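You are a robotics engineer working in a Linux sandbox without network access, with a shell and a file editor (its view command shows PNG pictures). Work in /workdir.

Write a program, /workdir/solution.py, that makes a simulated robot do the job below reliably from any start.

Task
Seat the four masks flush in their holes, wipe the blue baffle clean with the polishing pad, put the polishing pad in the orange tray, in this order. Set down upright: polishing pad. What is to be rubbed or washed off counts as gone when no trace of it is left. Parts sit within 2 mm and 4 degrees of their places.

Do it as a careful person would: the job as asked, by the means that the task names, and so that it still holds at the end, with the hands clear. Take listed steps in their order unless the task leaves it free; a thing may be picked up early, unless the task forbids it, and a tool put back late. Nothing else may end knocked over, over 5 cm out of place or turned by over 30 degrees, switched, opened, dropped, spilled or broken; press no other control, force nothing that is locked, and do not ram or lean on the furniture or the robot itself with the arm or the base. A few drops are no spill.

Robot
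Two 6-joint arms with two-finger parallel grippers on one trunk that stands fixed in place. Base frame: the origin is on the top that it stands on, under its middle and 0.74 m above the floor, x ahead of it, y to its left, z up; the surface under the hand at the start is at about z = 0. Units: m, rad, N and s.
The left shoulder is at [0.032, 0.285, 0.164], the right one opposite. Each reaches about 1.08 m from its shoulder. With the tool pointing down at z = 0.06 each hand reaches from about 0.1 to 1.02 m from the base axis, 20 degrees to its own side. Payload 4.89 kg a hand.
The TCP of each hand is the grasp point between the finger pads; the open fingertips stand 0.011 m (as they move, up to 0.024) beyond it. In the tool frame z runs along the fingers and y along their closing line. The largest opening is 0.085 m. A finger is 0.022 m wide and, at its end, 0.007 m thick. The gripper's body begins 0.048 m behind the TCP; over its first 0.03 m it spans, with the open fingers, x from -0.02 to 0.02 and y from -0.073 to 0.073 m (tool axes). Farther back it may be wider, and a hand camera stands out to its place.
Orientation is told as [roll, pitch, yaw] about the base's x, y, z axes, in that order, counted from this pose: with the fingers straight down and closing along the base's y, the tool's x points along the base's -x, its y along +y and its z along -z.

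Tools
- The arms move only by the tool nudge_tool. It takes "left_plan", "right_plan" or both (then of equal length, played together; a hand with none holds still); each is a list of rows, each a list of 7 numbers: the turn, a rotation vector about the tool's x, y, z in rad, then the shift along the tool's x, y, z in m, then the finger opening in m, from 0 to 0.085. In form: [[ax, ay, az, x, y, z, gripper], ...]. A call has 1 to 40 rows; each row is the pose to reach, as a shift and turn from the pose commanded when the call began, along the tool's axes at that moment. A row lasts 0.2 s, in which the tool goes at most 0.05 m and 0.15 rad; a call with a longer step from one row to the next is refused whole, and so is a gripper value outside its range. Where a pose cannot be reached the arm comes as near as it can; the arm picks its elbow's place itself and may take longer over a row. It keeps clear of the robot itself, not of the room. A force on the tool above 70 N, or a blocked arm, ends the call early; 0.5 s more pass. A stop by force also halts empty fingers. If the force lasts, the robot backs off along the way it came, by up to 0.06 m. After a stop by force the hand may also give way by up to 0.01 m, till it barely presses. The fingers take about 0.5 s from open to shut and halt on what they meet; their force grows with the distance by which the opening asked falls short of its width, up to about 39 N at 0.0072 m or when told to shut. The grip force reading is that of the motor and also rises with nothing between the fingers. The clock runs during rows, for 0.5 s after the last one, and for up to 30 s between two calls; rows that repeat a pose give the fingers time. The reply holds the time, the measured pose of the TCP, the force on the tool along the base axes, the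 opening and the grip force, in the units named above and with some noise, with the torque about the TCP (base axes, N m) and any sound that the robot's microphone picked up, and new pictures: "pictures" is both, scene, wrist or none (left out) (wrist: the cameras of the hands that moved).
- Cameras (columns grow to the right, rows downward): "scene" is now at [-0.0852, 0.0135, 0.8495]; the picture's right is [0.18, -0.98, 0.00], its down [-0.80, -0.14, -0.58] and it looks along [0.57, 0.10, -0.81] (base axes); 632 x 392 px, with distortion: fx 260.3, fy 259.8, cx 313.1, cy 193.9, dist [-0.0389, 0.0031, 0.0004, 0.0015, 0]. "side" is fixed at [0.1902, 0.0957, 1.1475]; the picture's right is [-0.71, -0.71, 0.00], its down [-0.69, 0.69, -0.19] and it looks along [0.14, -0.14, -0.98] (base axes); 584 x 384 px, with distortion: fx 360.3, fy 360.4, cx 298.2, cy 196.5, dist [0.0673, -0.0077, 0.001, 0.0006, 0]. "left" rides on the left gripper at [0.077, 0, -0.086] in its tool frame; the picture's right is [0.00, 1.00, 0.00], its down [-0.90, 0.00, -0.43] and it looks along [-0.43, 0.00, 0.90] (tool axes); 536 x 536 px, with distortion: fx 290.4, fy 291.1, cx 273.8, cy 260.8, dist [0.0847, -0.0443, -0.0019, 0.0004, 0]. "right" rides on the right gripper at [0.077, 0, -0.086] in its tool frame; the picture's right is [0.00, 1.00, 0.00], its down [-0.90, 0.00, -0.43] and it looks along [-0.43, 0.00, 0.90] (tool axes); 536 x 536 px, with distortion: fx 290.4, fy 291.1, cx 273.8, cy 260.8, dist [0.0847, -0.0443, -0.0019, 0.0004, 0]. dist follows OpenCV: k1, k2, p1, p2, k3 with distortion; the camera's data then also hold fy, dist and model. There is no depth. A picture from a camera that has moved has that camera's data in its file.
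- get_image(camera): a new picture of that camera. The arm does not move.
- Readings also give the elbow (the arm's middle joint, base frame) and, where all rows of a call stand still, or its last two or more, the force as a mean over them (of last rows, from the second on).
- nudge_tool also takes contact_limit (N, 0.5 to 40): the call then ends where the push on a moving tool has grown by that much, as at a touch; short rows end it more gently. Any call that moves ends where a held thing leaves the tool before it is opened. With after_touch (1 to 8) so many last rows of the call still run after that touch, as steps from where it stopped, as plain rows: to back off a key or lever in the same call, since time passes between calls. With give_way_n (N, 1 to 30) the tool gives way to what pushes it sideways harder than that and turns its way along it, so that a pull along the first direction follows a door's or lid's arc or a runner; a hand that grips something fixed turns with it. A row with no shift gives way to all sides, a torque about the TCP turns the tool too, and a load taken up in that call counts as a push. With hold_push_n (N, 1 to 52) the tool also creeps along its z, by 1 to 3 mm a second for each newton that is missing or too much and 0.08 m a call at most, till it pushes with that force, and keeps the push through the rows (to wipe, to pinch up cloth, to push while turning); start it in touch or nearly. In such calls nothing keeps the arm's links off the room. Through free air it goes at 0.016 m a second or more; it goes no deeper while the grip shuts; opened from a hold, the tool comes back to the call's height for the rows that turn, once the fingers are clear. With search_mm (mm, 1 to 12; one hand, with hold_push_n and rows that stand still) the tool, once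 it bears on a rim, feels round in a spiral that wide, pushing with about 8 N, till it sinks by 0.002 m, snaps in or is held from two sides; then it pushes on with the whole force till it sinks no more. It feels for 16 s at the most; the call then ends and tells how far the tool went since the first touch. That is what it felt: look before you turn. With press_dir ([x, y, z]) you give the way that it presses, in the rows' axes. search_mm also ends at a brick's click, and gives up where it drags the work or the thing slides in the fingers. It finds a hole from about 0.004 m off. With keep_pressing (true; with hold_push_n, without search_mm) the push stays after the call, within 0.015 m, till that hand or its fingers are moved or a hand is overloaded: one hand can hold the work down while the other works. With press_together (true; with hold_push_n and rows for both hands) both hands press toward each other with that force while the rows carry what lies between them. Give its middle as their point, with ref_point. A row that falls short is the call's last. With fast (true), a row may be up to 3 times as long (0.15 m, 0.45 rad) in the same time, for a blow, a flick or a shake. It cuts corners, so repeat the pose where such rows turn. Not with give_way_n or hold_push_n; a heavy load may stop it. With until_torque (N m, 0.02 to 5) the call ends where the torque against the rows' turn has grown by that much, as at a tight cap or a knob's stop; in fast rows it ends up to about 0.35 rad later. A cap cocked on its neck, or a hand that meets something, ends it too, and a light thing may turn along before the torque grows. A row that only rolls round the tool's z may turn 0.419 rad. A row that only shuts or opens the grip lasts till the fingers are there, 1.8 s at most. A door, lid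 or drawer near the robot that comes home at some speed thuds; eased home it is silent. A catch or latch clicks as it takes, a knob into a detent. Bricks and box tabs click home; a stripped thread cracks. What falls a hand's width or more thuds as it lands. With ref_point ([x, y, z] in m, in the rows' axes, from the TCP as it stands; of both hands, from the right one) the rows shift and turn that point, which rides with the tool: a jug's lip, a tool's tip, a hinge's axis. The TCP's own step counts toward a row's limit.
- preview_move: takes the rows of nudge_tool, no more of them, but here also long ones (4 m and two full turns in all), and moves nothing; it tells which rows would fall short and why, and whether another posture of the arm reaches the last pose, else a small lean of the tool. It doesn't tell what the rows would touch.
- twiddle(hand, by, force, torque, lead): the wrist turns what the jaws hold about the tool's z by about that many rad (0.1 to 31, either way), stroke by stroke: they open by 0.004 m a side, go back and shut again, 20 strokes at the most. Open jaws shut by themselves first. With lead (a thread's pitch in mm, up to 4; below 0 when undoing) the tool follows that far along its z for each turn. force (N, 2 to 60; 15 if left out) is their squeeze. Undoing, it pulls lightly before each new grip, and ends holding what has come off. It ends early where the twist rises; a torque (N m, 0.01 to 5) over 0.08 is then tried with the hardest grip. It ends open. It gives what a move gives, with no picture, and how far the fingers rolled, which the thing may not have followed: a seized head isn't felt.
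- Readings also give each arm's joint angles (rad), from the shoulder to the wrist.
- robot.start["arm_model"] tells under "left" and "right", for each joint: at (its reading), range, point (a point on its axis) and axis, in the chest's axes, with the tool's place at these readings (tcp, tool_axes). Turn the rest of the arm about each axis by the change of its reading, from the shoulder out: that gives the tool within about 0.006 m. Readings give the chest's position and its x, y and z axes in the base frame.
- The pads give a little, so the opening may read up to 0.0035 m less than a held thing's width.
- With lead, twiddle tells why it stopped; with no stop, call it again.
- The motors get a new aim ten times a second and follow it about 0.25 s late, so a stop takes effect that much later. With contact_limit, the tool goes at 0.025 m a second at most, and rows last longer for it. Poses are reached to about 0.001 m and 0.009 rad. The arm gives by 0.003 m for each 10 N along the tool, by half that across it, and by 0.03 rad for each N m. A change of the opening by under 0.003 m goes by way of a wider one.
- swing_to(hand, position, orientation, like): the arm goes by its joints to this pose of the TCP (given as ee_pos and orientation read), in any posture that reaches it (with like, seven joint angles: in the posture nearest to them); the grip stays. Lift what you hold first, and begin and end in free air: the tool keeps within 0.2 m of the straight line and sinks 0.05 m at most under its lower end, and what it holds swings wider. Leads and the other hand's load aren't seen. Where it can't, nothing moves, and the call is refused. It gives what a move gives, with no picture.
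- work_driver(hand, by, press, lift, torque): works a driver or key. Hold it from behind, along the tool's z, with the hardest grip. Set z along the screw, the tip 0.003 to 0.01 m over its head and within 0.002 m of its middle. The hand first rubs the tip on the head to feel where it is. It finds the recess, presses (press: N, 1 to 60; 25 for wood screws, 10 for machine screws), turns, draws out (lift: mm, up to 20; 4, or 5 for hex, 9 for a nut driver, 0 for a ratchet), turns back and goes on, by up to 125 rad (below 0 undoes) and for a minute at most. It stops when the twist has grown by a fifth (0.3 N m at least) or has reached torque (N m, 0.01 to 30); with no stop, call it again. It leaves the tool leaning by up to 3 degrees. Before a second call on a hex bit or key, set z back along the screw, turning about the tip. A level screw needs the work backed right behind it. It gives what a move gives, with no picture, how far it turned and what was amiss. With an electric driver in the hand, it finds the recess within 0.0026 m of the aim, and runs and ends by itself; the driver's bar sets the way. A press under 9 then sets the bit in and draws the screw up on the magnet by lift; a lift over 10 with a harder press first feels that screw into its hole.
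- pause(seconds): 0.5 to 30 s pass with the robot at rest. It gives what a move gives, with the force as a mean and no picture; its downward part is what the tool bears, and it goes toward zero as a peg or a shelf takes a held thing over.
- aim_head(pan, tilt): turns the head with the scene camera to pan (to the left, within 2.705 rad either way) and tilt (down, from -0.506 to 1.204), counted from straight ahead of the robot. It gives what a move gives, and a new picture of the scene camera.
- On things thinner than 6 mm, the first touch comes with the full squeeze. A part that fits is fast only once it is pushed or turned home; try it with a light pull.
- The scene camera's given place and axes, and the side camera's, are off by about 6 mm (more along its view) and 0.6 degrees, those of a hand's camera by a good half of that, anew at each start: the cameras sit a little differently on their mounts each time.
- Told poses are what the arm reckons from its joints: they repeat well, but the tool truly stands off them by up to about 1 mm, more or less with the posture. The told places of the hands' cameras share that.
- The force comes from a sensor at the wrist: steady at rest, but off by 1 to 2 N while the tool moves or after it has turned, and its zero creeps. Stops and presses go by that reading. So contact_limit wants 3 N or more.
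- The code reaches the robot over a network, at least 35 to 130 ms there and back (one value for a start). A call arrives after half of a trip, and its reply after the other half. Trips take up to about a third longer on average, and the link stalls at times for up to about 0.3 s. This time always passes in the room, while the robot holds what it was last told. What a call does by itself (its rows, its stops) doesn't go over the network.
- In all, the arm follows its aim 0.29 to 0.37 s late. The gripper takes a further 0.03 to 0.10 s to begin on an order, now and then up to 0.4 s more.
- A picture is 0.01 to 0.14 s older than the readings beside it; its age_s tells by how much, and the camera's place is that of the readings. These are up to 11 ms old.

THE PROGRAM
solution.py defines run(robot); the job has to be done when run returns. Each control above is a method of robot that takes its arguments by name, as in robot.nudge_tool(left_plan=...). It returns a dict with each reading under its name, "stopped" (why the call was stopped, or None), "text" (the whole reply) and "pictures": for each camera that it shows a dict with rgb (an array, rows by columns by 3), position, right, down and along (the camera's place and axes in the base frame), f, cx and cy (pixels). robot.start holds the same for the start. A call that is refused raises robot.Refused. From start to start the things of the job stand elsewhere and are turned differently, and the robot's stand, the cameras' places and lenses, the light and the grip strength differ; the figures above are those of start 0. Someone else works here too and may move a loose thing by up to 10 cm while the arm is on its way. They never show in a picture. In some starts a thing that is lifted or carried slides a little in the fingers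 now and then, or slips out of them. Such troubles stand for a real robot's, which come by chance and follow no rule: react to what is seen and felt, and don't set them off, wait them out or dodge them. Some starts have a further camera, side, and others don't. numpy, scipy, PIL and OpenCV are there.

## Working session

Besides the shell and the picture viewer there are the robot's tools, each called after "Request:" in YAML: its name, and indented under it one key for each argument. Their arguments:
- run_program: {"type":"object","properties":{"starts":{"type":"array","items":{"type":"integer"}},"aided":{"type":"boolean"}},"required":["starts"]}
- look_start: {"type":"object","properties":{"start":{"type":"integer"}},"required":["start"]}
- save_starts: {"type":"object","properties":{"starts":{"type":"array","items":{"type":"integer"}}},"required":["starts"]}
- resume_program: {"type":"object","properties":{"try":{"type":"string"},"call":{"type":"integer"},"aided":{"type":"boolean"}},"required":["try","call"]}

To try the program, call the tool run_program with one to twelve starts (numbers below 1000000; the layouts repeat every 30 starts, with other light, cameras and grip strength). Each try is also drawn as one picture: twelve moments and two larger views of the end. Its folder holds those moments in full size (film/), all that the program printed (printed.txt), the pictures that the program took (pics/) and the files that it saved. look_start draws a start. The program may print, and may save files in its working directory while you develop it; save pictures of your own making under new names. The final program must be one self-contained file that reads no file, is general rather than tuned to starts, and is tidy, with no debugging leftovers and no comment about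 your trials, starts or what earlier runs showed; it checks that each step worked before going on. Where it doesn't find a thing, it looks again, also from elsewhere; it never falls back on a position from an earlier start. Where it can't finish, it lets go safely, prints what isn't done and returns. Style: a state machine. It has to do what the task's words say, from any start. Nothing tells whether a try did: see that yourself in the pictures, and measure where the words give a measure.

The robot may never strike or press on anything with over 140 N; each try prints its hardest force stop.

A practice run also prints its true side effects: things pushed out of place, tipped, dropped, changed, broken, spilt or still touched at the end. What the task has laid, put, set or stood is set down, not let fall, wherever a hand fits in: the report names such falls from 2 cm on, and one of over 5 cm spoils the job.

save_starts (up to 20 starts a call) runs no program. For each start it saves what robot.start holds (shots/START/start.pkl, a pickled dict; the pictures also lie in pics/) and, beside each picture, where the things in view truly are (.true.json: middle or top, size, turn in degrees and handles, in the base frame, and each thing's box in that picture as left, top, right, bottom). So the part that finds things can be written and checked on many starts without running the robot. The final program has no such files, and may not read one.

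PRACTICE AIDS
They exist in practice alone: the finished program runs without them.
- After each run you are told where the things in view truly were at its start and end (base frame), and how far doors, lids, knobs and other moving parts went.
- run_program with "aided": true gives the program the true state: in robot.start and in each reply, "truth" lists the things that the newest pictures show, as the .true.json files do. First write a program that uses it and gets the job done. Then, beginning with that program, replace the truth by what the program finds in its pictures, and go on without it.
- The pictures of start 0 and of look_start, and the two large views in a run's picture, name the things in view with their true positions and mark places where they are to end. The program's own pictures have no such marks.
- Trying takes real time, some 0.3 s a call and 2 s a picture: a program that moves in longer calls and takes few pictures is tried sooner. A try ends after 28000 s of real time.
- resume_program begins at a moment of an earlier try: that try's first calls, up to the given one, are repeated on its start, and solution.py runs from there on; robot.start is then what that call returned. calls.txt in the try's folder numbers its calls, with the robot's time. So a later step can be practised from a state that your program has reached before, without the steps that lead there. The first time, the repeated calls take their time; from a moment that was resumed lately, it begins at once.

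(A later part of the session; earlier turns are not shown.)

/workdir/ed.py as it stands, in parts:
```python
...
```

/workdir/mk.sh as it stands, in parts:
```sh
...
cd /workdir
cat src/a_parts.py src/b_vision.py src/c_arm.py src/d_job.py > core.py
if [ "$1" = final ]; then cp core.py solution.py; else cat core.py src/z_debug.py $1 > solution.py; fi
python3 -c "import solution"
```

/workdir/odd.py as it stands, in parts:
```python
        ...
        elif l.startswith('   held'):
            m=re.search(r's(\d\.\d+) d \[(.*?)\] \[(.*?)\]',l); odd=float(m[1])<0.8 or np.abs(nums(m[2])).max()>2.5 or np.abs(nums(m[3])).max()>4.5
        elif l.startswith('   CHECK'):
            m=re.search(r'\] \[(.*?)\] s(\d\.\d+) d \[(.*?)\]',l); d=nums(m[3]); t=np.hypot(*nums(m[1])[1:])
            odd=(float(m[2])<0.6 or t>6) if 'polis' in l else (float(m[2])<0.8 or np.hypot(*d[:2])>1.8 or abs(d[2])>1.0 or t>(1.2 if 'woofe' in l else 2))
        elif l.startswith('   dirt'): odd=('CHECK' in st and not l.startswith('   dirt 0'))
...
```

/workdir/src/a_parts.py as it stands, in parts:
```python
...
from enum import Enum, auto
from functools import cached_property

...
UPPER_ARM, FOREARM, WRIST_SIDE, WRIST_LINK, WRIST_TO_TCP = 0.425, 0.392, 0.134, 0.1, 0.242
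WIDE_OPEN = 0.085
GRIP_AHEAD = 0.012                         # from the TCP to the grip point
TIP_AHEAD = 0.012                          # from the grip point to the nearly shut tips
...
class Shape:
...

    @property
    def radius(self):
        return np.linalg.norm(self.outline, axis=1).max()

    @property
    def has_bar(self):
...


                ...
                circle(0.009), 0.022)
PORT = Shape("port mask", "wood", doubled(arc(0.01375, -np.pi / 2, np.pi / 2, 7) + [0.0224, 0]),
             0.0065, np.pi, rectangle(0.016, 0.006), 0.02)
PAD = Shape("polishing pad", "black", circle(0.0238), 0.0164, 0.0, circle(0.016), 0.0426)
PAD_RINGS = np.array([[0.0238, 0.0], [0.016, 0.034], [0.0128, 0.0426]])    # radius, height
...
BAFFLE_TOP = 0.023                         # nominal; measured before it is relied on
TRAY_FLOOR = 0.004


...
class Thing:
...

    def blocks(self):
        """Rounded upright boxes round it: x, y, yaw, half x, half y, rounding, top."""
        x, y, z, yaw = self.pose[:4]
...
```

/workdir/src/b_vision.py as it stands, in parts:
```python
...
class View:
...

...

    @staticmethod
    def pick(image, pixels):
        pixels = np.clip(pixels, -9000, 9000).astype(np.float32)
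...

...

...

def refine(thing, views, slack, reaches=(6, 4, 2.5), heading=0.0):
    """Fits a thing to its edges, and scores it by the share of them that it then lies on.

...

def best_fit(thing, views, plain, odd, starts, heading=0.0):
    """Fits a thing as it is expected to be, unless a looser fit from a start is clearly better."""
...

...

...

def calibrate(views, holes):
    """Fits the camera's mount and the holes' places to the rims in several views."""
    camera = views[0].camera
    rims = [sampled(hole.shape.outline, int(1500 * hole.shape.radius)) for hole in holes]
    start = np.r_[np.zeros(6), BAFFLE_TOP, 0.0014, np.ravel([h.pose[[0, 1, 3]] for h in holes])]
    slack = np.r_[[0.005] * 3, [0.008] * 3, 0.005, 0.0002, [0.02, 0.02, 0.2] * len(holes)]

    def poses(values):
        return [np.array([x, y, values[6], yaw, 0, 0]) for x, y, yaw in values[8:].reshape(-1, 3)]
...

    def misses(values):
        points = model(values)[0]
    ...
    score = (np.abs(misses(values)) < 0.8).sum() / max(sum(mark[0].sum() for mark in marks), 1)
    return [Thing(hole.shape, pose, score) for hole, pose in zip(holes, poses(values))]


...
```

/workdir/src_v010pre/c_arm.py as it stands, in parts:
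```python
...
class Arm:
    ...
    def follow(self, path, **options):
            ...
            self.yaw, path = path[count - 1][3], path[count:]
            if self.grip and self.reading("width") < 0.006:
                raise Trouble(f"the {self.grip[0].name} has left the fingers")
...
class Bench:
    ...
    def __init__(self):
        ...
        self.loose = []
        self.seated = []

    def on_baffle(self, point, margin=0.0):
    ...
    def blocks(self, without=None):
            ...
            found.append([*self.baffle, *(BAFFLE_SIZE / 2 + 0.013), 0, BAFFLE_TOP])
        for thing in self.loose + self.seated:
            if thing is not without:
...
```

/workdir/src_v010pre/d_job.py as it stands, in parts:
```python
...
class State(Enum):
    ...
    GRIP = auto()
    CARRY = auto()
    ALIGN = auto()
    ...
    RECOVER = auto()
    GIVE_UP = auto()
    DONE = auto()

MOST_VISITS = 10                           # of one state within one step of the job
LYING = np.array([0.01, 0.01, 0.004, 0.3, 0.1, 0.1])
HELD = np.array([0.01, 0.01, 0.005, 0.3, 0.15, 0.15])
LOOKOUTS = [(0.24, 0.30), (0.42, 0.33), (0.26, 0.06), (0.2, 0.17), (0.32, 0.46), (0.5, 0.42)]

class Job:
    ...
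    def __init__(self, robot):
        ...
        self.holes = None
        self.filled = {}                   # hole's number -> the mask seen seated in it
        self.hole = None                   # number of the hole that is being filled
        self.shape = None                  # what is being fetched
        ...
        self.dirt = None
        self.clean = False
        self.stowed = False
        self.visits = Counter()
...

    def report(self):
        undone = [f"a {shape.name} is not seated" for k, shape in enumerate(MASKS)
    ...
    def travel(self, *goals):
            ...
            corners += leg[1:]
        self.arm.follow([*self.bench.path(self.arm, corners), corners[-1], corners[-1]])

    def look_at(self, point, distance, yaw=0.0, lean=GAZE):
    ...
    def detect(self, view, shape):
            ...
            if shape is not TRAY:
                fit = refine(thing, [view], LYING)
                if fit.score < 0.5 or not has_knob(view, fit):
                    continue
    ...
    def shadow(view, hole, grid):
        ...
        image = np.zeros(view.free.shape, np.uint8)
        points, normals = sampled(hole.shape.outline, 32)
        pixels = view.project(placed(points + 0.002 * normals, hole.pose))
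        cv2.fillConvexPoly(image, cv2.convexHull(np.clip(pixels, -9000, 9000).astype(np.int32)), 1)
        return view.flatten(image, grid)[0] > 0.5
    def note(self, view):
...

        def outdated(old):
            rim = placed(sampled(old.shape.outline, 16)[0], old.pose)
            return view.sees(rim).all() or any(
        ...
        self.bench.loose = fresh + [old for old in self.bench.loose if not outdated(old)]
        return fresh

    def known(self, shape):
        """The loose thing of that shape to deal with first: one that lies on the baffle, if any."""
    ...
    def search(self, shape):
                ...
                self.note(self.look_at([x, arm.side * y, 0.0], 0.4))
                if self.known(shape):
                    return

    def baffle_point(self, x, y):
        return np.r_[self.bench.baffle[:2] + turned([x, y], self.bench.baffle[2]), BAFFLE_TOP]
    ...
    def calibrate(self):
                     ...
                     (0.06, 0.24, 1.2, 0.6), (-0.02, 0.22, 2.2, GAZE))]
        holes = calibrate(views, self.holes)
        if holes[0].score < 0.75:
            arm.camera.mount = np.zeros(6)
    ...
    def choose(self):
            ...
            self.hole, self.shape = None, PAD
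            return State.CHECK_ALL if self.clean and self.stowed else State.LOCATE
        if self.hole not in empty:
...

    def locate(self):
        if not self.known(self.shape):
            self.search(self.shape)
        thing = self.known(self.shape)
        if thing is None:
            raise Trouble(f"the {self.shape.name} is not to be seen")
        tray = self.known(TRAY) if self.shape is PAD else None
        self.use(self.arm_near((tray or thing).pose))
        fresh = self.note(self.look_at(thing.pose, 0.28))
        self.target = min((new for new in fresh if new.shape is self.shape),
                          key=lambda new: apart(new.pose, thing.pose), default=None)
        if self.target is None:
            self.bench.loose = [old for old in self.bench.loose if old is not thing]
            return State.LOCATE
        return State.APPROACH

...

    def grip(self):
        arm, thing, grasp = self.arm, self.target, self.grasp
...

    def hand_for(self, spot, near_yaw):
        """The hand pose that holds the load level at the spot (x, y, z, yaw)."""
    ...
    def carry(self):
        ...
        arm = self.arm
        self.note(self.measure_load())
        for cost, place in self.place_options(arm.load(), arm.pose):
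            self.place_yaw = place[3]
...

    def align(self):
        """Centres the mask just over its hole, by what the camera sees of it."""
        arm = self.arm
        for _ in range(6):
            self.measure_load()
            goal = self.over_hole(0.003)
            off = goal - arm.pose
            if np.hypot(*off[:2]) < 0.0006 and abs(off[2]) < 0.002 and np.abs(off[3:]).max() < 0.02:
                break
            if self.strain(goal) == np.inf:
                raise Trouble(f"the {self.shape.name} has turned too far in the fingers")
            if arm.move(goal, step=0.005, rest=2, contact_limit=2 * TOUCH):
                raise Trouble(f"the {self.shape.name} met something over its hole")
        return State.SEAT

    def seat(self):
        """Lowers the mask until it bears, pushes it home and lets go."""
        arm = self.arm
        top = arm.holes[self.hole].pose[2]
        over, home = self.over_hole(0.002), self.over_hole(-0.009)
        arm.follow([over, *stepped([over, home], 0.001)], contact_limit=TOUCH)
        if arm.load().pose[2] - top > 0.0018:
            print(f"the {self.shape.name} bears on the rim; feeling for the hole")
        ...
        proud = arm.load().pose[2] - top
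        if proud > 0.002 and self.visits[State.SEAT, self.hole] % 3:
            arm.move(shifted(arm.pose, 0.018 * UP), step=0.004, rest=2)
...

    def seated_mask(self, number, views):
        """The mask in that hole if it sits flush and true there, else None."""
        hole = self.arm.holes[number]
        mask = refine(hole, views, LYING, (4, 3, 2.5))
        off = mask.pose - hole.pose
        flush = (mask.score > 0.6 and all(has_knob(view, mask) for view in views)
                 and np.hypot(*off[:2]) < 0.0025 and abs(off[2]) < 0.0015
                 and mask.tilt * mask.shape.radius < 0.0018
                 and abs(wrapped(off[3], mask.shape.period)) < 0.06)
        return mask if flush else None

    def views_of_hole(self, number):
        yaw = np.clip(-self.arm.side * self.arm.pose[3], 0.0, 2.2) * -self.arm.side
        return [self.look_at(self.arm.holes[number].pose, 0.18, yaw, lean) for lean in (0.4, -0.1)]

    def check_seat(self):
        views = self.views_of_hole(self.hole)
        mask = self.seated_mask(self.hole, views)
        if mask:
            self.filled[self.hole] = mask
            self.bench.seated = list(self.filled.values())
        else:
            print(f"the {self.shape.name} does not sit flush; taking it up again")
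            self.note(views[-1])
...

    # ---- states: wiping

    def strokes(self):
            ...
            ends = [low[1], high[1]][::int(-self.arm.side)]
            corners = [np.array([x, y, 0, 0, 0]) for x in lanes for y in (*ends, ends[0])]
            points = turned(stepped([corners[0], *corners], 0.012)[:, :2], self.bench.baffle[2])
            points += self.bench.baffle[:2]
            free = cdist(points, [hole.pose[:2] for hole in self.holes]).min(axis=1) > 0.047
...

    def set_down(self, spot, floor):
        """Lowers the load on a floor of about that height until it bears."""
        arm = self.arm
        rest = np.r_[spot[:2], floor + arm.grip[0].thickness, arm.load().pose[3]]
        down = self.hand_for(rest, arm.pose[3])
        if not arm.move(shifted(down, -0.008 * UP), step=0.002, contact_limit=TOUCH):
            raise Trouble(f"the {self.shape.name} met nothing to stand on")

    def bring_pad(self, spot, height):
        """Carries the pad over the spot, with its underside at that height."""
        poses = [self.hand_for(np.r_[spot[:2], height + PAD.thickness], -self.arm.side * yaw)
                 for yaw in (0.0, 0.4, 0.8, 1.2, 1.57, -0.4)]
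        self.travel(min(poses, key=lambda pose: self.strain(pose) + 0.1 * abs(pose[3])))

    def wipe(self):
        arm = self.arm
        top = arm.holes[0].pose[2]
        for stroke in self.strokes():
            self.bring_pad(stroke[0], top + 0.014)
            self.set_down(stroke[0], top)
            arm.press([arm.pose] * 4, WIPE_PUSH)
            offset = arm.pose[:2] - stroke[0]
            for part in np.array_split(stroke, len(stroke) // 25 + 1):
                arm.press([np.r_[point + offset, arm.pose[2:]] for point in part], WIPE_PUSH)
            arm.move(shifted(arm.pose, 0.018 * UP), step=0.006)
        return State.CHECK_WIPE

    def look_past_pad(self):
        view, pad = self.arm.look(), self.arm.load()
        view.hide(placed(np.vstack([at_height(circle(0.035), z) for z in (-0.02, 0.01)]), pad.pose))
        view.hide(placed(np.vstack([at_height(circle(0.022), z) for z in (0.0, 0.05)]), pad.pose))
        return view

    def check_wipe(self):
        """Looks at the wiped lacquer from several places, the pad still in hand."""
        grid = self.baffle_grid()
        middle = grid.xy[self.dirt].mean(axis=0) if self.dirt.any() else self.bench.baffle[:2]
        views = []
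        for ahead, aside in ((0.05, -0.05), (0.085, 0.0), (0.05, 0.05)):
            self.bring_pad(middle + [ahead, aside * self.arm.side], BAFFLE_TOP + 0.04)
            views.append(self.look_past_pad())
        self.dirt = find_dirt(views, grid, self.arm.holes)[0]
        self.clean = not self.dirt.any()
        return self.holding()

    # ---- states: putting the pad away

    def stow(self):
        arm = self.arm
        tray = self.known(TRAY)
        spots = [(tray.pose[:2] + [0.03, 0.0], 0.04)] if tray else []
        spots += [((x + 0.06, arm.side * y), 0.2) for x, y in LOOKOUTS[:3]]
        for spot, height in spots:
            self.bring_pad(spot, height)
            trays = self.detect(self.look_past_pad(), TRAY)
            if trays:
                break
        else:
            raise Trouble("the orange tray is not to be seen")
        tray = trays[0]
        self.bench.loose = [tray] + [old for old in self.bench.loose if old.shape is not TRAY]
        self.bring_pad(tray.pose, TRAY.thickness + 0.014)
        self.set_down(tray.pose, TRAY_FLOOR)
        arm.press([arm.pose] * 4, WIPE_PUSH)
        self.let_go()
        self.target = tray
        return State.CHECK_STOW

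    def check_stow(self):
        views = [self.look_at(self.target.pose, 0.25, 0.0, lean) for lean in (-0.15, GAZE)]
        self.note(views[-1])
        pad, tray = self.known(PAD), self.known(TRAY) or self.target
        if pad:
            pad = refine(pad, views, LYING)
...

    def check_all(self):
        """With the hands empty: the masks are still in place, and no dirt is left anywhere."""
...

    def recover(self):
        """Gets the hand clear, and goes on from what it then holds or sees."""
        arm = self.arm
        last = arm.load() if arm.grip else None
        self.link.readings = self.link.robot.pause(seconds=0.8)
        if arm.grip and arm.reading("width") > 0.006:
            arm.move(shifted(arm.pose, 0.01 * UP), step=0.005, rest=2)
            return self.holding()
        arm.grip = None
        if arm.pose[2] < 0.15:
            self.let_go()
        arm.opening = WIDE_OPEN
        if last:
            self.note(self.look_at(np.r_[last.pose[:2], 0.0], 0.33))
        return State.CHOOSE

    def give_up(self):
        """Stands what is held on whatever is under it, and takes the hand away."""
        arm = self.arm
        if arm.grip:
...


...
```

```bash
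cd /workdir && python3 - <<'EOF'
from ed import sub
sub('src/a_parts.py',
('PORT = Shape(','PAD = Shape('),
'''PORT = Shape("port mask", "wood", doubled(arc(0.0138, -np.pi / 2, np.pi / 2, 7) + [0.0228, 0]),
             0.0065, np.pi, rectangle(0.016, 0.0063), 0.022)
''',
'TRAY_FLOOR = 0.004\n','''HOLE_PLAY = 0.0014                         # from a mask's outline to the rim of its hole
TRAY_FLOOR = 0.004
''',
'''    def blocks(self):
        """Rounded''','''    def rim(self, count, margin=0.0):
        """Points on its outline, widened by the margin, and the outward normals there."""
        points, normals = sampled(self.shape.outline, count)
        return placed(points + margin * normals, self.pose), normals @ thing_axes(self.pose).T

    def blocks(self):
        """Rounded''')

sub('src/b_vision.py',
('''def refine(thing, views, slack''','''def best_fit('''),
'''def fit_edges(model, guess, views, slack, reaches, heading=0.0):
    """The pose at which a model lies on the pictures' edges, and the share of it that does.

    slack is how far the guess may be off, in axes turned by heading.
    """
    pose, score = guess, 0.0
    turn = turned(np.eye(2), heading)
    prior = block_diag(turn, np.eye(2), turn) / slack[:, None]
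    for reach in reaches:
        marks, weights, visible = [], [], 0
        for view in views:
            for kind, points, normals, weight in model(pose, view.origin):
                seen, found, where, across = view.edges(
                    kind, placed(points, pose), normals @ thing_axes(pose).T, reach)
                marks.append((view, points[found], where[found], across[found]))
                weights = np.r_[weights, weight[found]]
                visible += weight[seen].sum()

        def misses(trial):
            return np.concatenate([((view.project(placed(points, trial)) - where) * across).sum(axis=1)
                                   for view, points, where, across in marks])

        miss, change = misses(pose), np.zeros(6)
        slopes = np.stack([misses(pose + step) - miss for step in 1e-5 * np.eye(6)], axis=1) / 1e-5
        for _ in range(12):
            trust = weights / np.hypot(1, (miss + slopes @ change) * weights * 5 / reach)
            change = -np.linalg.lstsq(np.vstack([slopes * trust[:, None], prior]),
                                      np.r_[miss * trust, prior @ (pose - guess)], rcond=None)[0]
        pose = pose + change
        score = np.exp(-misses(pose) ** 2 / 1.5) @ weights / max(visible, 15)
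    return pose, score


def refine(thing, views, slack, reaches=(6, 4, 2.5), heading=0.0):
    model = partial(contours, thing.shape)
    return Thing(thing.shape, *fit_edges(model, thing.pose, views, slack, reaches, heading))


''',
'''    rims = [sampled(hole.shape.outline, int(1500 * hole.shape.radius)) for hole in holes]
    start = np.r_[np.zeros(6), BAFFLE_TOP, 0.0014, ''','''    start = np.r_[np.zeros(6), BAFFLE_TOP, HOLE_PLAY, ''',
('''    def poses(values):''','''    def misses(values):'''),
'''    def moved(values):
        return [Thing(hole.shape, np.array([x, y, values[6], yaw, 0, 0]))
                for hole, (x, y, yaw) in zip(holes, values[8:].reshape(-1, 3))]

    def model(values):
        camera.mount = values[:6].copy()
        return rims_of(moved(values), values[7])

''',
'''    return [Thing(hole.shape, pose, score) for hole, pose in zip(holes, poses(values))]
''','''    return moved(values), score


def find_shift(view, holes, baffle):
    """The pose that takes the baffle from where it was measured to where it stands, and a score."""
    points, normals = rims_of(holes, HOLE_PLAY)
    rims = [("rim", points, normals, np.ones(len(points)))]
    guesses = [np.zeros(6)]
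    now, whole = find_baffle(view)
    if whole:
        yaw = now[2] - baffle[2]
        guesses.append(np.r_[now[:2] - turned(baffle[:2], yaw), 0, yaw, 0, 0])
    return max((fit_edges(lambda pose, eye: rims, guess, [view], FLAT, (12, 8, 4, 2))
                for guess in guesses), key=lambda fit: fit[1])


def is_open(view, hole):
    """Whether lacquer shows all round the hole, and nothing with a knob lies in it."""
    lacquer = view.pick(view.likeness("blue"), view.project(hole.rim(48, 0.005)[0])[None]).mean()
    mask = refine(hole, [view], ASKEW)
    return lacquer > 0.9 and not (mask.score > 0.6 and has_knob(view, mask))
''',
'''def calibrate(views, holes):
    """Fits the camera's mount and the holes' places to the rims in several views."""''',
'''def rims_of(holes, margin):
    return tuple(map(np.vstack, zip(*(hole.rim(int(1500 * hole.shape.radius), margin) for hole in holes))))


def calibrate(views, holes):
    """Fits the camera's mount and the holes' places to the rims in several views; also a score."""''')
sub('src/a_parts.py','from functools import cached_property','from functools import cached_property, partial')

sub('src/c_arm.py',
'''            if self.grip and self.reading("width") < 0.006:''',
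'''            if self.grip and (self.reading("width") < EMPTY or "left the tool" in (stopped or "")):''')
sub('src/a_parts.py','WIDE_OPEN = 0.085\n','WIDE_OPEN, EMPTY = 0.085, 0.006            # openings of the fingers\n')

sub('src/d_job.py',
'''    CARRY = auto()''','''    CHECK_GRIP = auto()
    CARRY = auto()''',
'''    GIVE_UP = auto()''','''    PUT_BACK = auto()
    SURVEY = auto()
    GIVE_UP = auto()''',
('MOST_VISITS = 10','LOOKOUTS = '),'''MOST_VISITS = 12                           # of one state within one step of the job
MOST_WIPES = 4
''',
'''        self.clean = False
''','''        self.wipes = 0
        self.clean = False
''',
'''        self.arm.follow([*self.bench.path(self.arm, corners), corners[-1], corners[-1]])
''','''        care = {"contact_limit": TOUCH} if self.arm.grip else {}
        if self.arm.follow([*self.bench.path(self.arm, corners), corners[-1], corners[-1]], **care):
            raise Trouble(f"the {self.shape.name} met something on its way")
''',
'''                fit = refine(thing, [view], LYING)
                if fit.score < 0.5 or''','''                fit = fit_lying(thing, [view])
                if fit.score < 0.56 or''',
'''        points, normals = sampled(hole.shape.outline, 32)
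        pixels = view.project(placed(points + 0.002 * normals, hole.pose))
''','''        pixels = view.project(hole.rim(32, 0.002)[0])
''',
('''
        def outdated(old):''','''        return fresh'''),
'''        self.bench.loose = fresh + [old for old in self.bench.loose if not any(
            new.shape is old.shape and apart(new.pose, old.pose) < 0.11 for new in fresh)]
''',
'''    def known(self, shape):''','''    def forget(self, thing):
        self.bench.loose = [old for old in self.bench.loose if old is not thing]

    def known(self, shape):''',
'''        holes = calibrate(views, self.holes)
        if holes[0].score < 0.75:''','''        holes, score = calibrate(views, self.holes)
        if score < 0.75:''',
'''State.CHECK_ALL if self.clean and self.stowed''','''State.CHECK_ALL if self.wiped and self.stowed''',
'''    def report(self):''','''    @property
    def wiped(self):
        return self.clean or self.wipes >= MOST_WIPES

    def report(self):''',
('''    def locate(self):''','''    @staticmethod
    def grasp_pose'''),
'''    def locate(self):
        for shape in (PAD, TRAY) if self.shape is PAD else (self.shape,):
            if not self.known(shape):
                self.search(shape)
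        thing = self.known(self.shape)
        self.use(self.arm_near(self.known(TRAY if self.shape is PAD else self.shape).pose))
        fresh = self.note(self.look_at(thing.pose, 0.28))
        self.target = min((new for new in fresh if new.shape is self.shape),
                          key=lambda new: apart(new.pose, thing.pose), default=None)
        self.forget(thing)
        if self.target is None or apart(self.target.pose, thing.pose) > 0.11:
            return State.SURVEY if self.bench.on_baffle(thing.pose) else State.LOCATE
        return State.APPROACH

''',
'''                if self.known(shape):
                    return
''','''                if self.known(shape):
                    return
        raise Trouble(f"the {shape.name} is not to be seen")
''',
('''    def grip(self):''','''    def hand_for('''),
'''    def clasp(self, thing, grasp):
        """Goes the last of the way and shuts the fingers, which centre the knob and square it up."""
        arm = self.arm
        arm.move(grasp, step=0.005, contact_limit=8.0)
        if np.linalg.norm((arm.pose - grasp)[:3]) > 0.005:
            raise Trouble(f"the fingers did not get round the {thing.shape.name}")
        arm.set_fingers(0.0)
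        sizes = np.ptp(thing.shape.knob, axis=0)
        if not sizes.min() - 0.004 < arm.reading("width") < sizes.max() + 0.004:
            raise Trouble(f"the fingers did not shut on the {thing.shape.name}")
        pose, across = thing.pose.copy(), arm.axes[:2, 1]
        pose[:2] -= across * (across @ (pose - np.r_[arm.pose, 0])[:2])
        pose[4:] = across * (across @ pose[4:])
        if thing.shape.has_bar:
            pose[3] -= wrapped(pose[3] - arm.pose[3], np.pi / 2)
        arm.take(Thing(thing.shape, pose))

    def grip(self):
        arm, thing, grasp = self.arm, self.target, self.grasp
        self.bad_grasps.append(grasp)
        arm.opening = self.approach_opening(thing, grasp[3])
        arm.move(drawn_back(grasp, 0.045 if thing.shape is PAD else 0.035), step=0.008, rest=1)
        self.clasp(thing, grasp)
        self.bad_grasps.pop()
        self.forget(thing)
        self.stowed = self.stowed and thing.shape is not PAD
        arm.move(shifted(drawn_back(arm.pose, 0.002), 0.012 * UP), step=0.005, rest=2)
        return State.CHECK_GRIP

    def check_grip(self):
        """Sees that the thing has come up with the fingers."""
        arm = self.arm
        view, guess = arm.look(), arm.load()
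        fit = fit_held(guess, view, arm.pose[3])
        firm = fit.score > 0.6 and guess.pose[2] - fit.pose[2] < 0.0045
        if not firm and self.visits[State.PUT_BACK, self.hole] < 3:
            print(f"the {self.shape.name} has slid in the fingers")
            return State.PUT_BACK
        if self.shape is PAD:
            return State.STOW if self.wiped else State.WIPE
        arm.take(fit)
        view.hide(fit.rim(32, 0.004)[0])
        self.note(view)
        return State.CARRY

    # ---- states: seating a mask

''',
'''        self.note(self.measure_load())
''','',
('''    def align(self):''','''    def seat(self):'''),
'''    def align(self):
        """Centres the mask just over its hole, by what the camera sees of it."""
        arm = self.arm
        for tolerance in (0.0006, 0.0006, 0.0006, 0.0008, 0.001, 0.0015, 0.002):
            fit = fit_held(arm.load(), arm.look(), arm.pose[3])
            if fit.score < 0.55:
                raise Trouble(f"the {self.shape.name} is not clearly seen in the fingers")
            arm.take(fit)
            goal = self.over_hole(0.003)
            off = goal - arm.pose
            if np.hypot(*off[:2]) < tolerance and abs(off[2]) < 0.002 and np.abs(off[3:]).max() < 0.02:
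                return State.SEAT
            if self.strain(goal) == np.inf:
                raise Trouble(f"the {self.shape.name} has turned too far in the fingers")
            if arm.move(goal, step=0.005, rest=2, contact_limit=2 * TOUCH):
                raise Trouble(f"the {self.shape.name} met something over its hole")
        raise Trouble(f"the {self.shape.name} does not come to stand over its hole")

''',
'if arm.load().pose[2] - top > 0.0018:','if arm.load().pose[2] - top > 0.0027:',
'if proud > 0.002 and','if proud > 0.0027 and',
('''    def seated_mask(''','''    # ---- states: wiping'''),
'''    def seated_mask(self, number, views):
        """The mask in that hole if it sits flush and true there, else None."""
        hole = self.arm.holes[number]
        mask = refine(hole, views, ASKEW)
        off = mask.pose - hole.pose
        flush = (mask.score > 0.65 and all(has_knob(view, mask) for view in views)
                 and np.abs(mask.rim(32)[0][:, 2] - hole.pose[2]).max() < 0.0028
                 and np.hypot(*off[:2]) < 0.0025 and abs(wrapped(off[3], mask.shape.period)) < 0.06)
        return mask if flush else None

    def views_of_hole(self, number):
        return [self.look_at(self.arm.holes[number].pose, 0.18, 0.0, lean) for lean in (0.4, -0.1)]

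    def check_seat(self):
        mask = self.seated_mask(self.hole, self.views_of_hole(self.hole))
        if mask is None:
            print(f"the {self.shape.name} does not sit flush")
            return State.SURVEY
        self.filled[self.hole] = mask
        return State.CHOOSE

''',
'''        self.filled = {}                   # hole's number -> the mask seen seated in it
''','''        self.filled = self.bench.seated
''',
'''for x in lanes for y in (*ends, ends[0])]
''','''for x in lanes for y in (*ends, ends[0])]
            corners.append(np.array([lanes.mean(), ends[1], 0, 0, 0]))
''',
('''    def set_down(self''','''    def look_past_pad('''),
'''    def set_down(self, spot, floor):
        """Lowers the pad on a floor of about that height until it bears."""
        arm = self.arm
        down = self.hand_for(np.r_[spot[:2], floor + PAD.thickness], arm.pose[3])
        if not arm.move(shifted(down, -0.016 * UP), step=0.002, contact_limit=TOUCH):
            raise Trouble("the pad met nothing to stand on")

    def bring_pad(self, spot):
        """Carries the pad to the spot, just clear of what stands there."""
        disc = np.array([[*spot[:2], 0.0, PAD.radius]])
        height = 0.013 + PAD.thickness - self.bench.headroom(disc, self.bench.blocks(), 0.006)
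        poses = [self.hand_for(np.r_[spot[:2], height], -self.arm.side * yaw)
                 for yaw in (0.0, 0.4, 0.8, 1.2, 1.57, -0.4)]
        self.travel(min(poses, key=lambda pose: self.strain(pose) + 0.1 * abs(pose[3])))

    def wipe(self):
        """Rubs over the dirt; a pad that has slid, or has not worked, is first gripped afresh."""
        arm = self.arm
        top = arm.holes[0].pose[2]
        for stroke in self.strokes():
            self.bring_pad(stroke[0])
            self.set_down(stroke[0], top)
            pad = Thing(PAD, np.r_[stroke[0], top + PAD.thickness, 0, 0, 0])
            if self.wipes or abs(arm.load().pose[2] - pad.pose[2]) > 0.005:
                arm.set_fingers(self.approach_opening(pad, 0.0))
                self.clasp(pad, self.grasp_pose(pad, *arm.pose[3:]))
            arm.press([arm.pose] * 4, WIPE_PUSH)
            offset = arm.pose[:2] - stroke[0]
            for part in np.array_split(stroke, len(stroke) // 25 + 1):
                arm.press([np.r_[point + offset, arm.pose[2:]] for point in part], WIPE_PUSH)
            arm.move(shifted(arm.pose, 0.015 * UP), step=0.006)
        self.wipes += 1
        return State.CHECK_WIPE

''',
('''    def check_wipe(self):''','''    def check_all('''),
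'''    def check_wipe(self):
        """Glides back along the wiped lacquer and looks at it, the pad still in hand."""
        grid = self.baffle_grid()
        limit = BAFFLE_SIZE / 2 - 0.03
        low, high = grid.local[self.dirt].min(axis=0), grid.local[self.dirt].max(axis=0)
        stops = np.linspace(low[1] - 0.04, high[1] + 0.04, 3 + int((high - low)[1] / 0.055))
        views = []
        for y in stops[::int(self.arm.side)]:
            self.bring_pad(self.baffle_point(*np.clip([high[0] + 0.012, y], -limit, limit)))
            views.append(self.look_past_pad())
        self.dirt = find_dirt(views, grid, self.arm.holes)[0]
        self.clean = not self.dirt.any()
        return State.STOW if self.wiped else State.WIPE

    # ---- states: putting the pad away

    def stow(self):
        """Carries the pad over the tray, sees that the tray is under it, and stands it there."""
        arm, tray = self.arm, self.known(TRAY)
        if self.bench.on_baffle(arm.pose):
            self.bring_pad(self.baffle_point(-0.04, arm.side * (BAFFLE_SIZE[1] / 2 - 0.03)))
        self.bring_pad(tray.pose)
        view, grid = self.look_past_pad(), Grid(tray.pose, 0.18, TRAY.thickness, 0.0015)
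        self.target = match(grid, *view.flatten(view.likeness("orange"), grid), TRAY, least_seen=0.2)[0]
        self.forget(tray)
        if self.target.score < 0.55:
            raise Trouble("the orange tray is not where it was seen")
        self.bench.loose.append(self.target)
        if apart(self.target.pose, tray.pose) > 0.01:
            return State.STOW
        self.set_down(tray.pose, TRAY_FLOOR)
        arm.press([arm.pose] * 4, WIPE_PUSH)
        self.let_go()
        return State.CHECK_STOW

    def check_stow(self):
        views = [self.look_at(self.target.pose, 0.25, 0.0, lean) for lean in (-0.15, GAZE)]
        self.note(views[-1])
        pad, tray = self.known(PAD), self.known(TRAY)
        if pad:
            pad = refine(pad, views, ASKEW)
            inside = np.abs(turned(pad.pose[:2] - tray.pose[:2], -tray.pose[3])).max() < 0.025
            self.stowed = inside and pad.tilt < 0.15 and pad.pose[2] < TRAY_FLOOR + PAD.thickness + 0.006
        if not self.stowed:
            print("the pad does not stand in the tray")
        return State.CHOOSE

''',
'''        self.bench.seated = list(self.filled.values())
        if not self.clean or len(self.filled) < len(MASKS):
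            return State.CHOOSE''','''        if not self.wiped or len(self.filled) < len(MASKS):
            return State.SURVEY''',
('''    def recover(self):''','''    def give_up('''),
'''    def recover(self):
        """Gets an empty hand clear, and looks for what it has lost."""
        arm = self.arm
        last = arm.load() if arm.grip else None
        self.link.readings = self.link.robot.pause(seconds=0.8)
        if last and arm.reading("width") > EMPTY:
            return State.PUT_BACK
        arm.grip = None
        if arm.pose[2] < 0.15:
            self.let_go()
        arm.opening = WIDE_OPEN
        if last:
            self.note(self.look_at(np.r_[last.pose[:2], 0.0], 0.33))
        return State.SURVEY if all(arm.holes for arm in self.arms) else State.CHOOSE

    def put_back(self):
        """Stands the load where it was taken from, so that it can be gripped afresh."""
        arm = self.arm
        carried = apart(arm.pose, self.grasp) > 0.01
        if carried:
            arm.move(shifted(arm.pose, 0.015 * UP), step=0.005)
            self.travel(shifted(self.grasp, 0.03 * UP))
        arm.move(shifted(self.grasp, -0.012 * UP), step=0.002, contact_limit=TOUCH)
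        self.let_go()
        self.bench.loose.append(self.target)
        return State.SURVEY if carried else State.LOCATE

    def survey(self):
        """Sees where the baffle now stands, and what lies on it or in the hole to be filled."""
        arm = self.arm
        distance = 0.33 + 0.02 * (self.visits[State.SURVEY, self.hole] % 3)
        view = self.look_at(self.baffle_point(0.0, 0.0), distance)
        shift, score = find_shift(view, arm.holes, self.bench.baffle)
        if score < 0.5:
            raise Trouble("the baffle's holes are not clearly seen")
        if max(apart(placed(hole.pose[:3], shift), hole.pose) for hole in arm.holes) > 0.0012:
            print("the baffle has shifted")
            for thing in {*self.filled.values(), *(hole for arm in self.arms for hole in arm.holes)}:
                thing.pose[:2] = placed(thing.pose[:3], shift)[:2]
                thing.pose[3] += shift[3]
            middle = placed(self.baffle_point(0.0, 0.0), shift)
            self.bench.baffle = np.r_[middle[:2], self.bench.baffle[2] + shift[3]]
        self.note(view)
        if self.hole is None or is_open(view, arm.holes[self.hole]):
            return State.CHOOSE
        mask = self.known(self.shape)
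        return State.CHOOSE if mask and self.bench.on_baffle(mask.pose) else State.CHECK_SEAT

''')
sub('src/c_arm.py','        self.seated = []\n',"        self.seated = {}                   # hole's number -> the mask seen seated in it\n",
'for thing in self.loose + self.seated:','for thing in (*self.loose, *self.seated.values()):')
sub('src/z_debug.py',('def _refine(',"_wrap(globals(), 'find_dirt'"),
'''def _held(r, thing, *a):
    print('   held', _fmt(r), 'd', ((r.pose - thing.pose)[:3] * 1000).round(1), np.degrees((r.pose - thing.pose)[3:]).round(1), _truth(r.shape, r.pose))
_wrap(globals(), 'fit_held', _held)
def _refine(r, thing, views, slack, *a, **k):
    if _J['state'] in ('check_seat', 'check_stow', 'check_all') and slack is ASKEW and not a: print('   CHECK', _fmt(r), 'd', ((r.pose - thing.pose)[:3] * 1000).round(1), 'hi %.1f' % (1000 * np.abs(r.rim(32)[0][:, 2] - thing.pose[2]).max()), _truth(r.shape, r.pose))
_wrap(globals(), 'refine', _refine)
_wrap(globals(), 'calibrate', lambda r, v, h: print('   mount', (v[0].camera.mount * 1000).round(1), ' | '.join(_fmt(t) for t in r[0]), 'score %.2f' % r[1]))
_wrap(globals(), 'find_shift', lambda r, v, h, b: print('   shift', [((placed(x.pose[:3], r[0]) - x.pose[:3])[:2] * 1000).round(1).tolist() for x in h], 's%.2f' % r[1]))
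_wrap(globals(), 'is_open', lambda r, v, h: print('   open', r))
_wrap(Job, 'stow', lambda r, j: print('   tray', _fmt(j.known(TRAY))))
''')
EOF
grep -n "self.target" src/d_job.py
```

```text
45:        self.target = None
262:        self.target = min((new for new in fresh if new.shape is self.shape),
265:        if self.target is None or apart(self.target.pose, thing.pose) > 0.11:
331:        arm, thing = self.arm, self.target
348:        self.target = near[0]
349:        turn = wrapped(self.target.pose[3] - thing.pose[3], thing.shape.period)
350:        self.grasp = self.grasp_pose(self.target, grasp[3] + turn * thing.shape.has_bar, grasp[4])
371:        arm, thing, grasp = self.arm, self.target, self.grasp
577:        self.target = match(grid, *view.flatten(view.likeness("orange"), grid), TRAY, least_seen=0.2)[0]
579:        if self.target.score < 0.55:
581:        self.bench.loose.append(self.target)
582:        if apart(self.target.pose, tray.pose) > 0.01:
590:        views = [self.look_at(self.target.pose, 0.25, 0.0, lean) for lean in (-0.15, GAZE)]
645:        self.bench.loose.append(self.target)
```

```bash
cd /workdir && python3 - <<'EOF'
from ed import sub
sub('src/d_job.py',
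('''        self.target = match(grid, *view.flatten(view.likeness("orange")''','''        self.set_down(tray.pose, TRAY_FLOOR)'''),
'''        seen = match(grid, *view.flatten(view.likeness("orange"), grid), TRAY, least_seen=0.2)[0]
        self.forget(tray)
        if seen.score < 0.55:
            raise Trouble("the orange tray is not where it was seen")
        self.bench.loose.append(seen)
        if apart(seen.pose, tray.pose) > 0.01:
            return State.STOW
''',
'self.look_at(self.target.pose, 0.25, 0.0, lean)','self.look_at(self.known(TRAY).pose, 0.25, 0.0, lean)',
'{*self.filled.values(), *(hole for arm in self.arms for hole in arm.holes)}','itertools.chain(self.filled.values(), *(each.holes for each in self.arms))',
'''        return [self.look_at(self.arm.holes[number].pose, 0.18, 0.0, lean) for lean in (0.4, -0.1)]''',
'''        yaw = -0.3 * self.arm.side * (self.visits[State.SURVEY, self.hole] % 3)
        return [self.look_at(self.arm.holes[number].pose, 0.18, yaw, lean) for lean in (0.4, -0.1)]''')
sub('odd.py',"float(m[1])<0.8 or np.abs(nums(m[2])).max()>2.5 or np.abs(nums(m[3])).max()>4.5","float(m[1])<0.7 or np.abs(nums(m[2])).max()>2.5 or np.abs(nums(m[3])[1:]).max()>3",
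"(float(m[2])<0.8 or np.hypot(*d[:2])>1.8 or abs(d[2])>1.0 or t>(1.2 if 'woofe' in l else 2))","(float(m[2])<0.72 or np.hypot(*d[:2])>1.8 or float(re.search(r'hi (\\S+)',l)[1])>2.0)")
EOF
./mk.sh && python3 -m pyflakes core.py
```

```text
python3.13: No module named pyflakes
```

Request:
run_program:
  starts: [9,13,14]
  aided: true

```text
start 9: the program ran to its end; ended at 447 s after 187 calls; force stops 0; side effects: none; picture: runs/010_start9/film.png
truly, at the start (base frame, m): woofer mask middle [0.25, 0.389, 0.014], turned -79.0 degrees; woofer mask middle [0.521, 0.365, 0.014], turned -60.0 degrees; tweeter mask middle [0.237, -0.261, 0.014], turned -65.0 degrees; port mask middle [0.134, -0.241, 0.013], turned -127.0 degrees; polishing pad middle [0.422, -0.261, 0.03], turned -120.0 degrees; blue baffle middle [0.302, 0.035, 0.014], turned -90.0 degrees; orange tray top [0.365, -0.37, 0.004], turned -90.0 degrees; leaflet middle [0.596, -0.046, 0.133], turned -85.0 degrees; orange tray middle [0.365, -0.37, 0.009], turned -90.0 degrees; notebook middle [0.6, -0.435, 0.007], turned -6.0 degrees; pen pot middle [0.61, 0.535, 0.049], turned -90.0 degrees
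truly, at the end (base frame, m): woofer mask middle [0.33, -0.049, 0.031], turned -79.0 degrees; woofer mask middle [0.331, 0.162, 0.031], turned -60.0 degrees; tweeter mask middle [0.331, 0.057, 0.031], turned -90.0 degrees; port mask middle [0.33, -0.139, 0.03], turned -90.0 degrees; polishing pad middle [0.365, -0.37, 0.034], turned -120.0 degrees; blue baffle middle [0.302, 0.035, 0.014], turned -90.0 degrees; orange tray top [0.365, -0.37, 0.004], turned -90.0 degrees; orange tray middle [0.365, -0.37, 0.009], turned -90.0 degrees; pen pot middle [0.61, 0.535, 0.049], turned -90.0 degrees; notebook middle [0.6, -0.435, 0.007], turned -6.0 degrees
Done: masks seated, baffle clean, pad upright in the tray.

start 13: the program ran to its end; ended at 382 s after 172 calls; force stops 0; side effects: none; picture: runs/010_start13/film.png
truly, at the start (base frame, m): woofer mask middle [0.243, 0.383, 0.014], turned -108.0 degrees; woofer mask middle [0.447, 0.374, 0.014], turned -128.0 degrees; tweeter mask middle [0.226, -0.256, 0.014], turned -53.0 degrees; port mask middle [0.253, -0.394, 0.013], turned -104.0 degrees; polishing pad middle [0.361, -0.27, 0.03], turned -94.0 degrees; blue baffle middle [0.302, 0.035, 0.014], turned -90.0 degrees; orange tray top [0.365, -0.37, 0.004], turned -90.0 degrees; leaflet middle [0.554, -0.075, 0.133], turned -89.0 degrees; notebook middle [0.6, -0.435, 0.007], turned -6.0 degrees; orange tray middle [0.365, -0.37, 0.009], turned -90.0 degrees
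truly, at the end (base frame, m): woofer mask middle [0.33, -0.048, 0.031], turned -108.0 degrees; woofer mask middle [0.33, 0.162, 0.031], turned -128.0 degrees; tweeter mask middle [0.33, 0.057, 0.031], turned -90.0 degrees; port mask middle [0.33, -0.14, 0.03], turned -90.0 degrees; polishing pad middle [0.365, -0.368, 0.034], turned -94.0 degrees; blue baffle middle [0.302, 0.035, 0.014], turned -90.0 degrees; orange tray top [0.365, -0.37, 0.004], turned -90.0 degrees; orange tray middle [0.365, -0.37, 0.009], turned -90.0 degrees; pen pot middle [0.61, 0.535, 0.049], turned -90.0 degrees; notebook middle [0.6, -0.435, 0.007], turned -6.0 degrees; leaflet middle [0.554, -0.075, 0.133], turned -89.0 degrees
Done: masks seated, baffle clean, pad upright in the tray.

start 14: the program ran to its end; ended at 398 s after 174 calls; force stops 0; side effects: none; picture: runs/010_start14/film.png
truly, at the start (base frame, m): woofer mask middle [0.236, 0.372, 0.014], turned -77.0 degrees; woofer mask middle [0.425, 0.331, 0.014], turned -101.0 degrees; tweeter mask middle [0.262, -0.253, 0.014], turned -58.0 degrees; port mask middle [0.229, -0.351, 0.013], turned -126.0 degrees; polishing pad middle [0.381, -0.258, 0.03], turned -75.0 degrees; blue baffle middle [0.302, 0.035, 0.014], turned -90.0 degrees; orange tray top [0.365, -0.37, 0.004], turned -90.0 degrees; notebook middle [0.6, -0.435, 0.007], turned -6.0 degrees; leaflet middle [0.564, -0.026, 0.133], turned -93.0 degrees; orange tray middle [0.365, -0.37, 0.009], turned -90.0 degrees
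truly, at the end (base frame, m): woofer mask middle [0.33, -0.048, 0.031], turned -77.0 degrees; woofer mask middle [0.33, 0.162, 0.031], turned -101.0 degrees; tweeter mask middle [0.331, 0.057, 0.031], turned -90.0 degrees; port mask middle [0.33, -0.14, 0.03], turned -90.0 degrees; polishing pad middle [0.363, -0.368, 0.034], turned -75.0 degrees; blue baffle middle [0.302, 0.035, 0.014], turned -90.0 degrees; orange tray top [0.365, -0.37, 0.004], turned -90.0 degrees; orange tray middle [0.365, -0.37, 0.009], turned -90.0 degrees; pen pot middle [0.61, 0.535, 0.049], turned -90.0 degrees; notebook middle [0.6, -0.435, 0.007], turned -6.0 degrees
Done: masks seated, baffle clean, pad upright in the tray.
```

```bash
cd /workdir; python3 odd.py 010; python3 seatlog.py 010; grep -h -E "held|CHECK |tray|dirt" runs/010_start13/log.txt | cut -c1-170 | tr -s ' '; grep -A1 "] WIPE" runs/010*/log.txt | cut -c1-170
```

```text
== 010_start9
[135s c62 v23] GRIP left grip: the fingers did not shut on the woofer mask
== 010_start13
[370s c165 v53] CHECK_ALL right  CHECK woofe [330.1 161.4 23.8] [ 0.2 1.2 -0.5] s0.91 d [ 0.1 -0.9 1.1] hi 2.4 TRUE [0.33, 0.162, 0.031] yaw -38.0 tilt 0
== 010_start14
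[256s c113 v38] ALIGN right  held port [ 329.7 -141.7 41.7] [179.7 -4.5 0.3] s0.77 d [-0.4 0.3 0.4] [ 0.1 -5. 0. ] TRUE [0.33, -0.141, 0.05] yaw 0.0 tilt 0
 dirt 5949 judged 46251 [ 0.2089 -0.0423] [0.2549 0.1397]
 dirt 5826 judged 47757 [ 0.2109 -0.0423] [0.2549 0.1397]
 held woofe [244.5 384.7 20. ] [ 0.4 -0.1 0. ] s0.88 d [0.5 1. 0.2] [-0.1 -0. -0.1] TRUE [0.244, 0.383, 0.028] yaw -18.0 tilt 0
 held woofe [330.7 -48.1 40.4] [-0.3 -0.2 0.1] s0.90 d [-0.4 -0.2 0.2] [-0.7 -0. -0.1] TRUE [0.33, -0.049, 0.049] yaw -18.0 tilt 0
 held woofe [331. -48.1 32.2] [-0.3 -0.2 0.1] s0.92 d [ 0.2 0.1 -0.2] [-0. -0. -0.] TRUE [0.33, -0.049, 0.04] yaw -18.0 tilt 0
 CHECK woofe [331. -47.6 23.2] [-2.7 0.4 -0.6] s0.92 d [0. 0. 0.6] hi 1.3 TRUE [0.33, -0.048, 0.031] yaw -18.0 tilt 0
 held woofe [447.9 376. 19.5] [ 0.3 -0.1 0. ] s0.92 d [ 0.1 1. -0.1] [ 0.3 -0. -0.1] TRUE [0.447, 0.375, 0.028] yaw -38.0 tilt 0
 held woofe [330.9 161.4 41.7] [-0.1 -0.3 0.3] s0.94 d [ 0.3 -0.2 0.1] [-0.4 -0.1 -0.1] TRUE [0.33, 0.161, 0.05] yaw -38.0 tilt 0
 held woofe [330.8 162.3 32.8] [-0.4 -0.1 -0.2] s0.93 d [-0.3 0. 0. ] [-0.2 -0. -0.1] TRUE [0.33, 0.161, 0.041] yaw -38.0 tilt 0
 CHECK woofe [331.2 162.2 23.1] [-0.3 -0.1 -0.5] s0.93 d [ 0.5 -0. 0.5] hi 1.0 TRUE [0.33, 0.162, 0.031] yaw -38.0 tilt 0
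 held tweet [ 225.9 -255.1 19.5] [37.1 0.3 0.6] s0.93 d [-0.3 0.2 -0.2] [ 0. 0. -0.] TRUE [0.226, -0.255, 0.028] yaw 37.0 tilt 1
 held tweet [330.3 57.2 41.6] [ 0.6 0.1 -0.6] s0.93 d [-0.3 0. 0.1] [ 0.3 -0. -0. ] TRUE [0.33, 0.057, 0.049] yaw 0.0 tilt 1
 held tweet [330.3 57.4 32. ] [0. 0.3 0.1] s0.95 d [ 0.3 -0.4 0.1] [ 0.1 -0. -0.1] TRUE [0.33, 0.057, 0.04] yaw 0.0 tilt 0
 CHECK tweet [330.4 57.4 23.4] [ 0. 0.1 -0. ] s0.89 d [0.4 0.2 0.7] hi 0.8 TRUE [0.33, 0.057, 0.031] yaw 0.0 tilt 0
 held port [ 253.7 -394.4 19.6] [166.5 -0. -0. ] s0.91 d [ 0. 0.3 -0.1] [ 0.1 -0. -0. ] TRUE [0.254, -0.395, 0.027] yaw -13.0 tilt 0
 held port [ 330.8 -140.5 40.7] [179.9 -0.3 0.2] s0.89 d [ 0.2 0. -0. ] [ 0.1 0. -0. ] TRUE [0.331, -0.141, 0.048] yaw 0.0 tilt 0
 held port [ 330.5 -139.6 32. ] [179.9 -0.1 -0.3] s0.89 d [ 0. 0.1 -0. ] [-0.1 0. -0. ] TRUE [0.33, -0.14, 0.04] yaw 0.0 tilt 0
 CHECK port [ 330.1 -140.1 22.6] [ 0.3 -0.5 -0. ] s0.86 d [-0. -0.1 -0.1] hi 0.3 TRUE [0.33, -0.14, 0.03] yaw 0.0 tilt 0
 held polis [ 361.3 -270.2 29.9] [-0.5 -0.4 -0.1] s0.73 d [0.2 0.5 0.1] [-0.4 0. 0. ] TRUE [0.361, -0.271, 0.044] yaw -4.0 tilt 0
 dirt 0 judged 21111
 tray orang [ 365.8 -369.1 18. ] [0. 0. 0.] s0.89
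 CHECK polis [ 365.6 -367.1 20. ] [ 1.2 -0.8 0.6] s0.88 d [-0. 0.1 0.1] hi 0.5 TRUE [0.365, -0.368, 0.034] yaw -4.0 tilt 0
 dirt 0 judged 37126
 CHECK woofe [330.1 -47.2 24. ] [-0.4 -0.5 -0.5] s0.90 d [0.1 0.7 1.3] hi 2.0 TRUE [0.33, -0.048, 0.031] yaw -18.0 tilt 0
 CHECK woofe [330.1 161.4 23.8] [ 0.2 1.2 -0.5] s0.91 d [ 0.1 -0.9 1.1] hi 2.4 TRUE [0.33, 0.162, 0.031] yaw -38.0 tilt 0
 CHECK tweet [330. 57.3 23.8] [-0. 1. -0.5] s0.88 d [0. 0.1 1.1] hi 1.8 TRUE [0.33, 0.057, 0.031] yaw 0.0 tilt 0
 CHECK port [ 329.7 -139.8 24.4] [ 0.3 0.3 -0.2] s0.86 d [-0.4 0.2 1.7] hi 1.9 TRUE [0.33, -0.14, 0.03] yaw 0.0 tilt 0
Done: masks seated, baffle clean, pad upright in the tray.
runs/010_start13/log.txt:[275s cpu30 c132 v44] WIPE right
runs/010_start13/log.txt-   nudge {'contact_limit': 5.0} F [ 0.4  0.1 -0.7] w 0.0321 polis [221.2 -61.5  53.1] [-0.1 -0.1 -0. ] s1.00  
--
runs/010_start14/log.txt:[287s cpu30 c134 v45] WIPE right
runs/010_start14/log.txt-   nudge {'contact_limit': 5.0} F [ 0.2 -0.5 -0.2] w 0.0308 polis [219.9 -64.   52. ] [ 0.1 -0.1 -0. ] s1.00  
--
runs/010_start9/log.txt:[332s cpu37 c147 v48] WIPE right
runs/010_start9/log.txt-   nudge {'contact_limit': 5.0} F [ 0.  -0.8 -0.4] w 0.0319 polis [221.9 -61.3  52.6] [0.1 0.3 0. ] s1.00  
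```

```bash
cd /workdir && grep -h -A2 "] WIPE" runs/010*/log.txt | grep stopped | cut -c30-140; grep -A1 "] WIPE" runs/009*/log.txt | grep stopped | cut -c1-16,60-150; python3 moves.py 010; sed -n '/c58 /,/c80 /p' runs/010_start9/log.txt | cut -c1-200 | head -30
```

```text
0} F [-0.1  0.2  1.1] w 0.0321 polis [221.5 -62.   39.1] [-0.6 -0.7  0.3] s1.00 stopped in row 10 (right hand):
0} F [-0.5  0.2  0.8] w 0.0308 polis [220.2 -63.8  39.1] [ 0.1 -0.  -0. ] s1.00 stopped in row 9 (right hand): 
0} F [-0.1  0.3  1. ] w 0.0319 polis [222.  -61.1  41.5] [0.1 0.3 0. ] s1.00 stopped in row 9 (right hand): the
runs/009_start10[ 0.2 -0.1  0.5] w 0.0318 polis [218.6 -63.4  40.3] [ 0.3 -0.2 -0.1] s1.00 stopped in row 1
runs/009_start11[ 0.  -0.6  0.6] w 0.032 polis [219.4 -64.   40.6] [-0.2 -0.2  0.1] s1.00 stopped in row 9 
runs/009_start12[-0.5  0.6  0.8] w 0.0307 polis [219.6 -60.8  39.5] [-5.7  0.3 -0.2] s1.00 stopped in row 1
runs/009_start23[-0.9  0.4  0.5] w 0.032 polis [219.  -63.6  39.7] [ 0.3 -0.5 -0.2] s1.00 stopped in row 9 
runs/009_start26[-0.1  0.7  1.1] w 0.0316 polis [221.7 -62.5  40.6] [-0.9 -0.1 -0.2] s1.00 stopped in row 1
runs/009_start29[-1.  -0.2  1. ] w 0.032 polis [221.  -63.4  41.3] [-0.5 -0.1 -0.1] s1.00 stopped in row 9 
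runs/009_start4/-0.1  0.3  0.3] w 0.0319 polis [220.8 -62.4  40.2] [-0.4 -0.1  0.1] s1.00 stopped in row 9 
runs/009_start5/0.3 0.7 1.1] w 0.0312 polis [219.2 -61.2  39.7] [-1.  -0.1 -0.1] s1.00 stopped in row 9 (ri
runs/009_start6/0.1 0.2 0.5] w 0.032 polis [218.8 -62.   40.3] [ 0.  -0.7 -0.2] s1.00 stopped in row 10 (ri
runs/009_start7/0.  0.5 0.9] w 0.032 polis [220.5 -63.1  40.4] [-1.  -0.7 -0.1] s1.00 stopped in row 9 (rig
runs/009_start8/-0.1  0.3  1.8] w 0.0317 polis [219.8 -63.   39.1] [ 0.5  0.1 -0.1] s1.00 stopped in row 10
runs/009_start9/-0.3  0.3  0.7] w 0.0319 polis [222.6 -60.4  53.4] [-1.1 -0.  -0.2] s1.00 stopped in row 4 
010_start9 23 survey woofer mask [0.521, 0.365] -> [0.517, 0.28] 0.085 yaw 1.0
```

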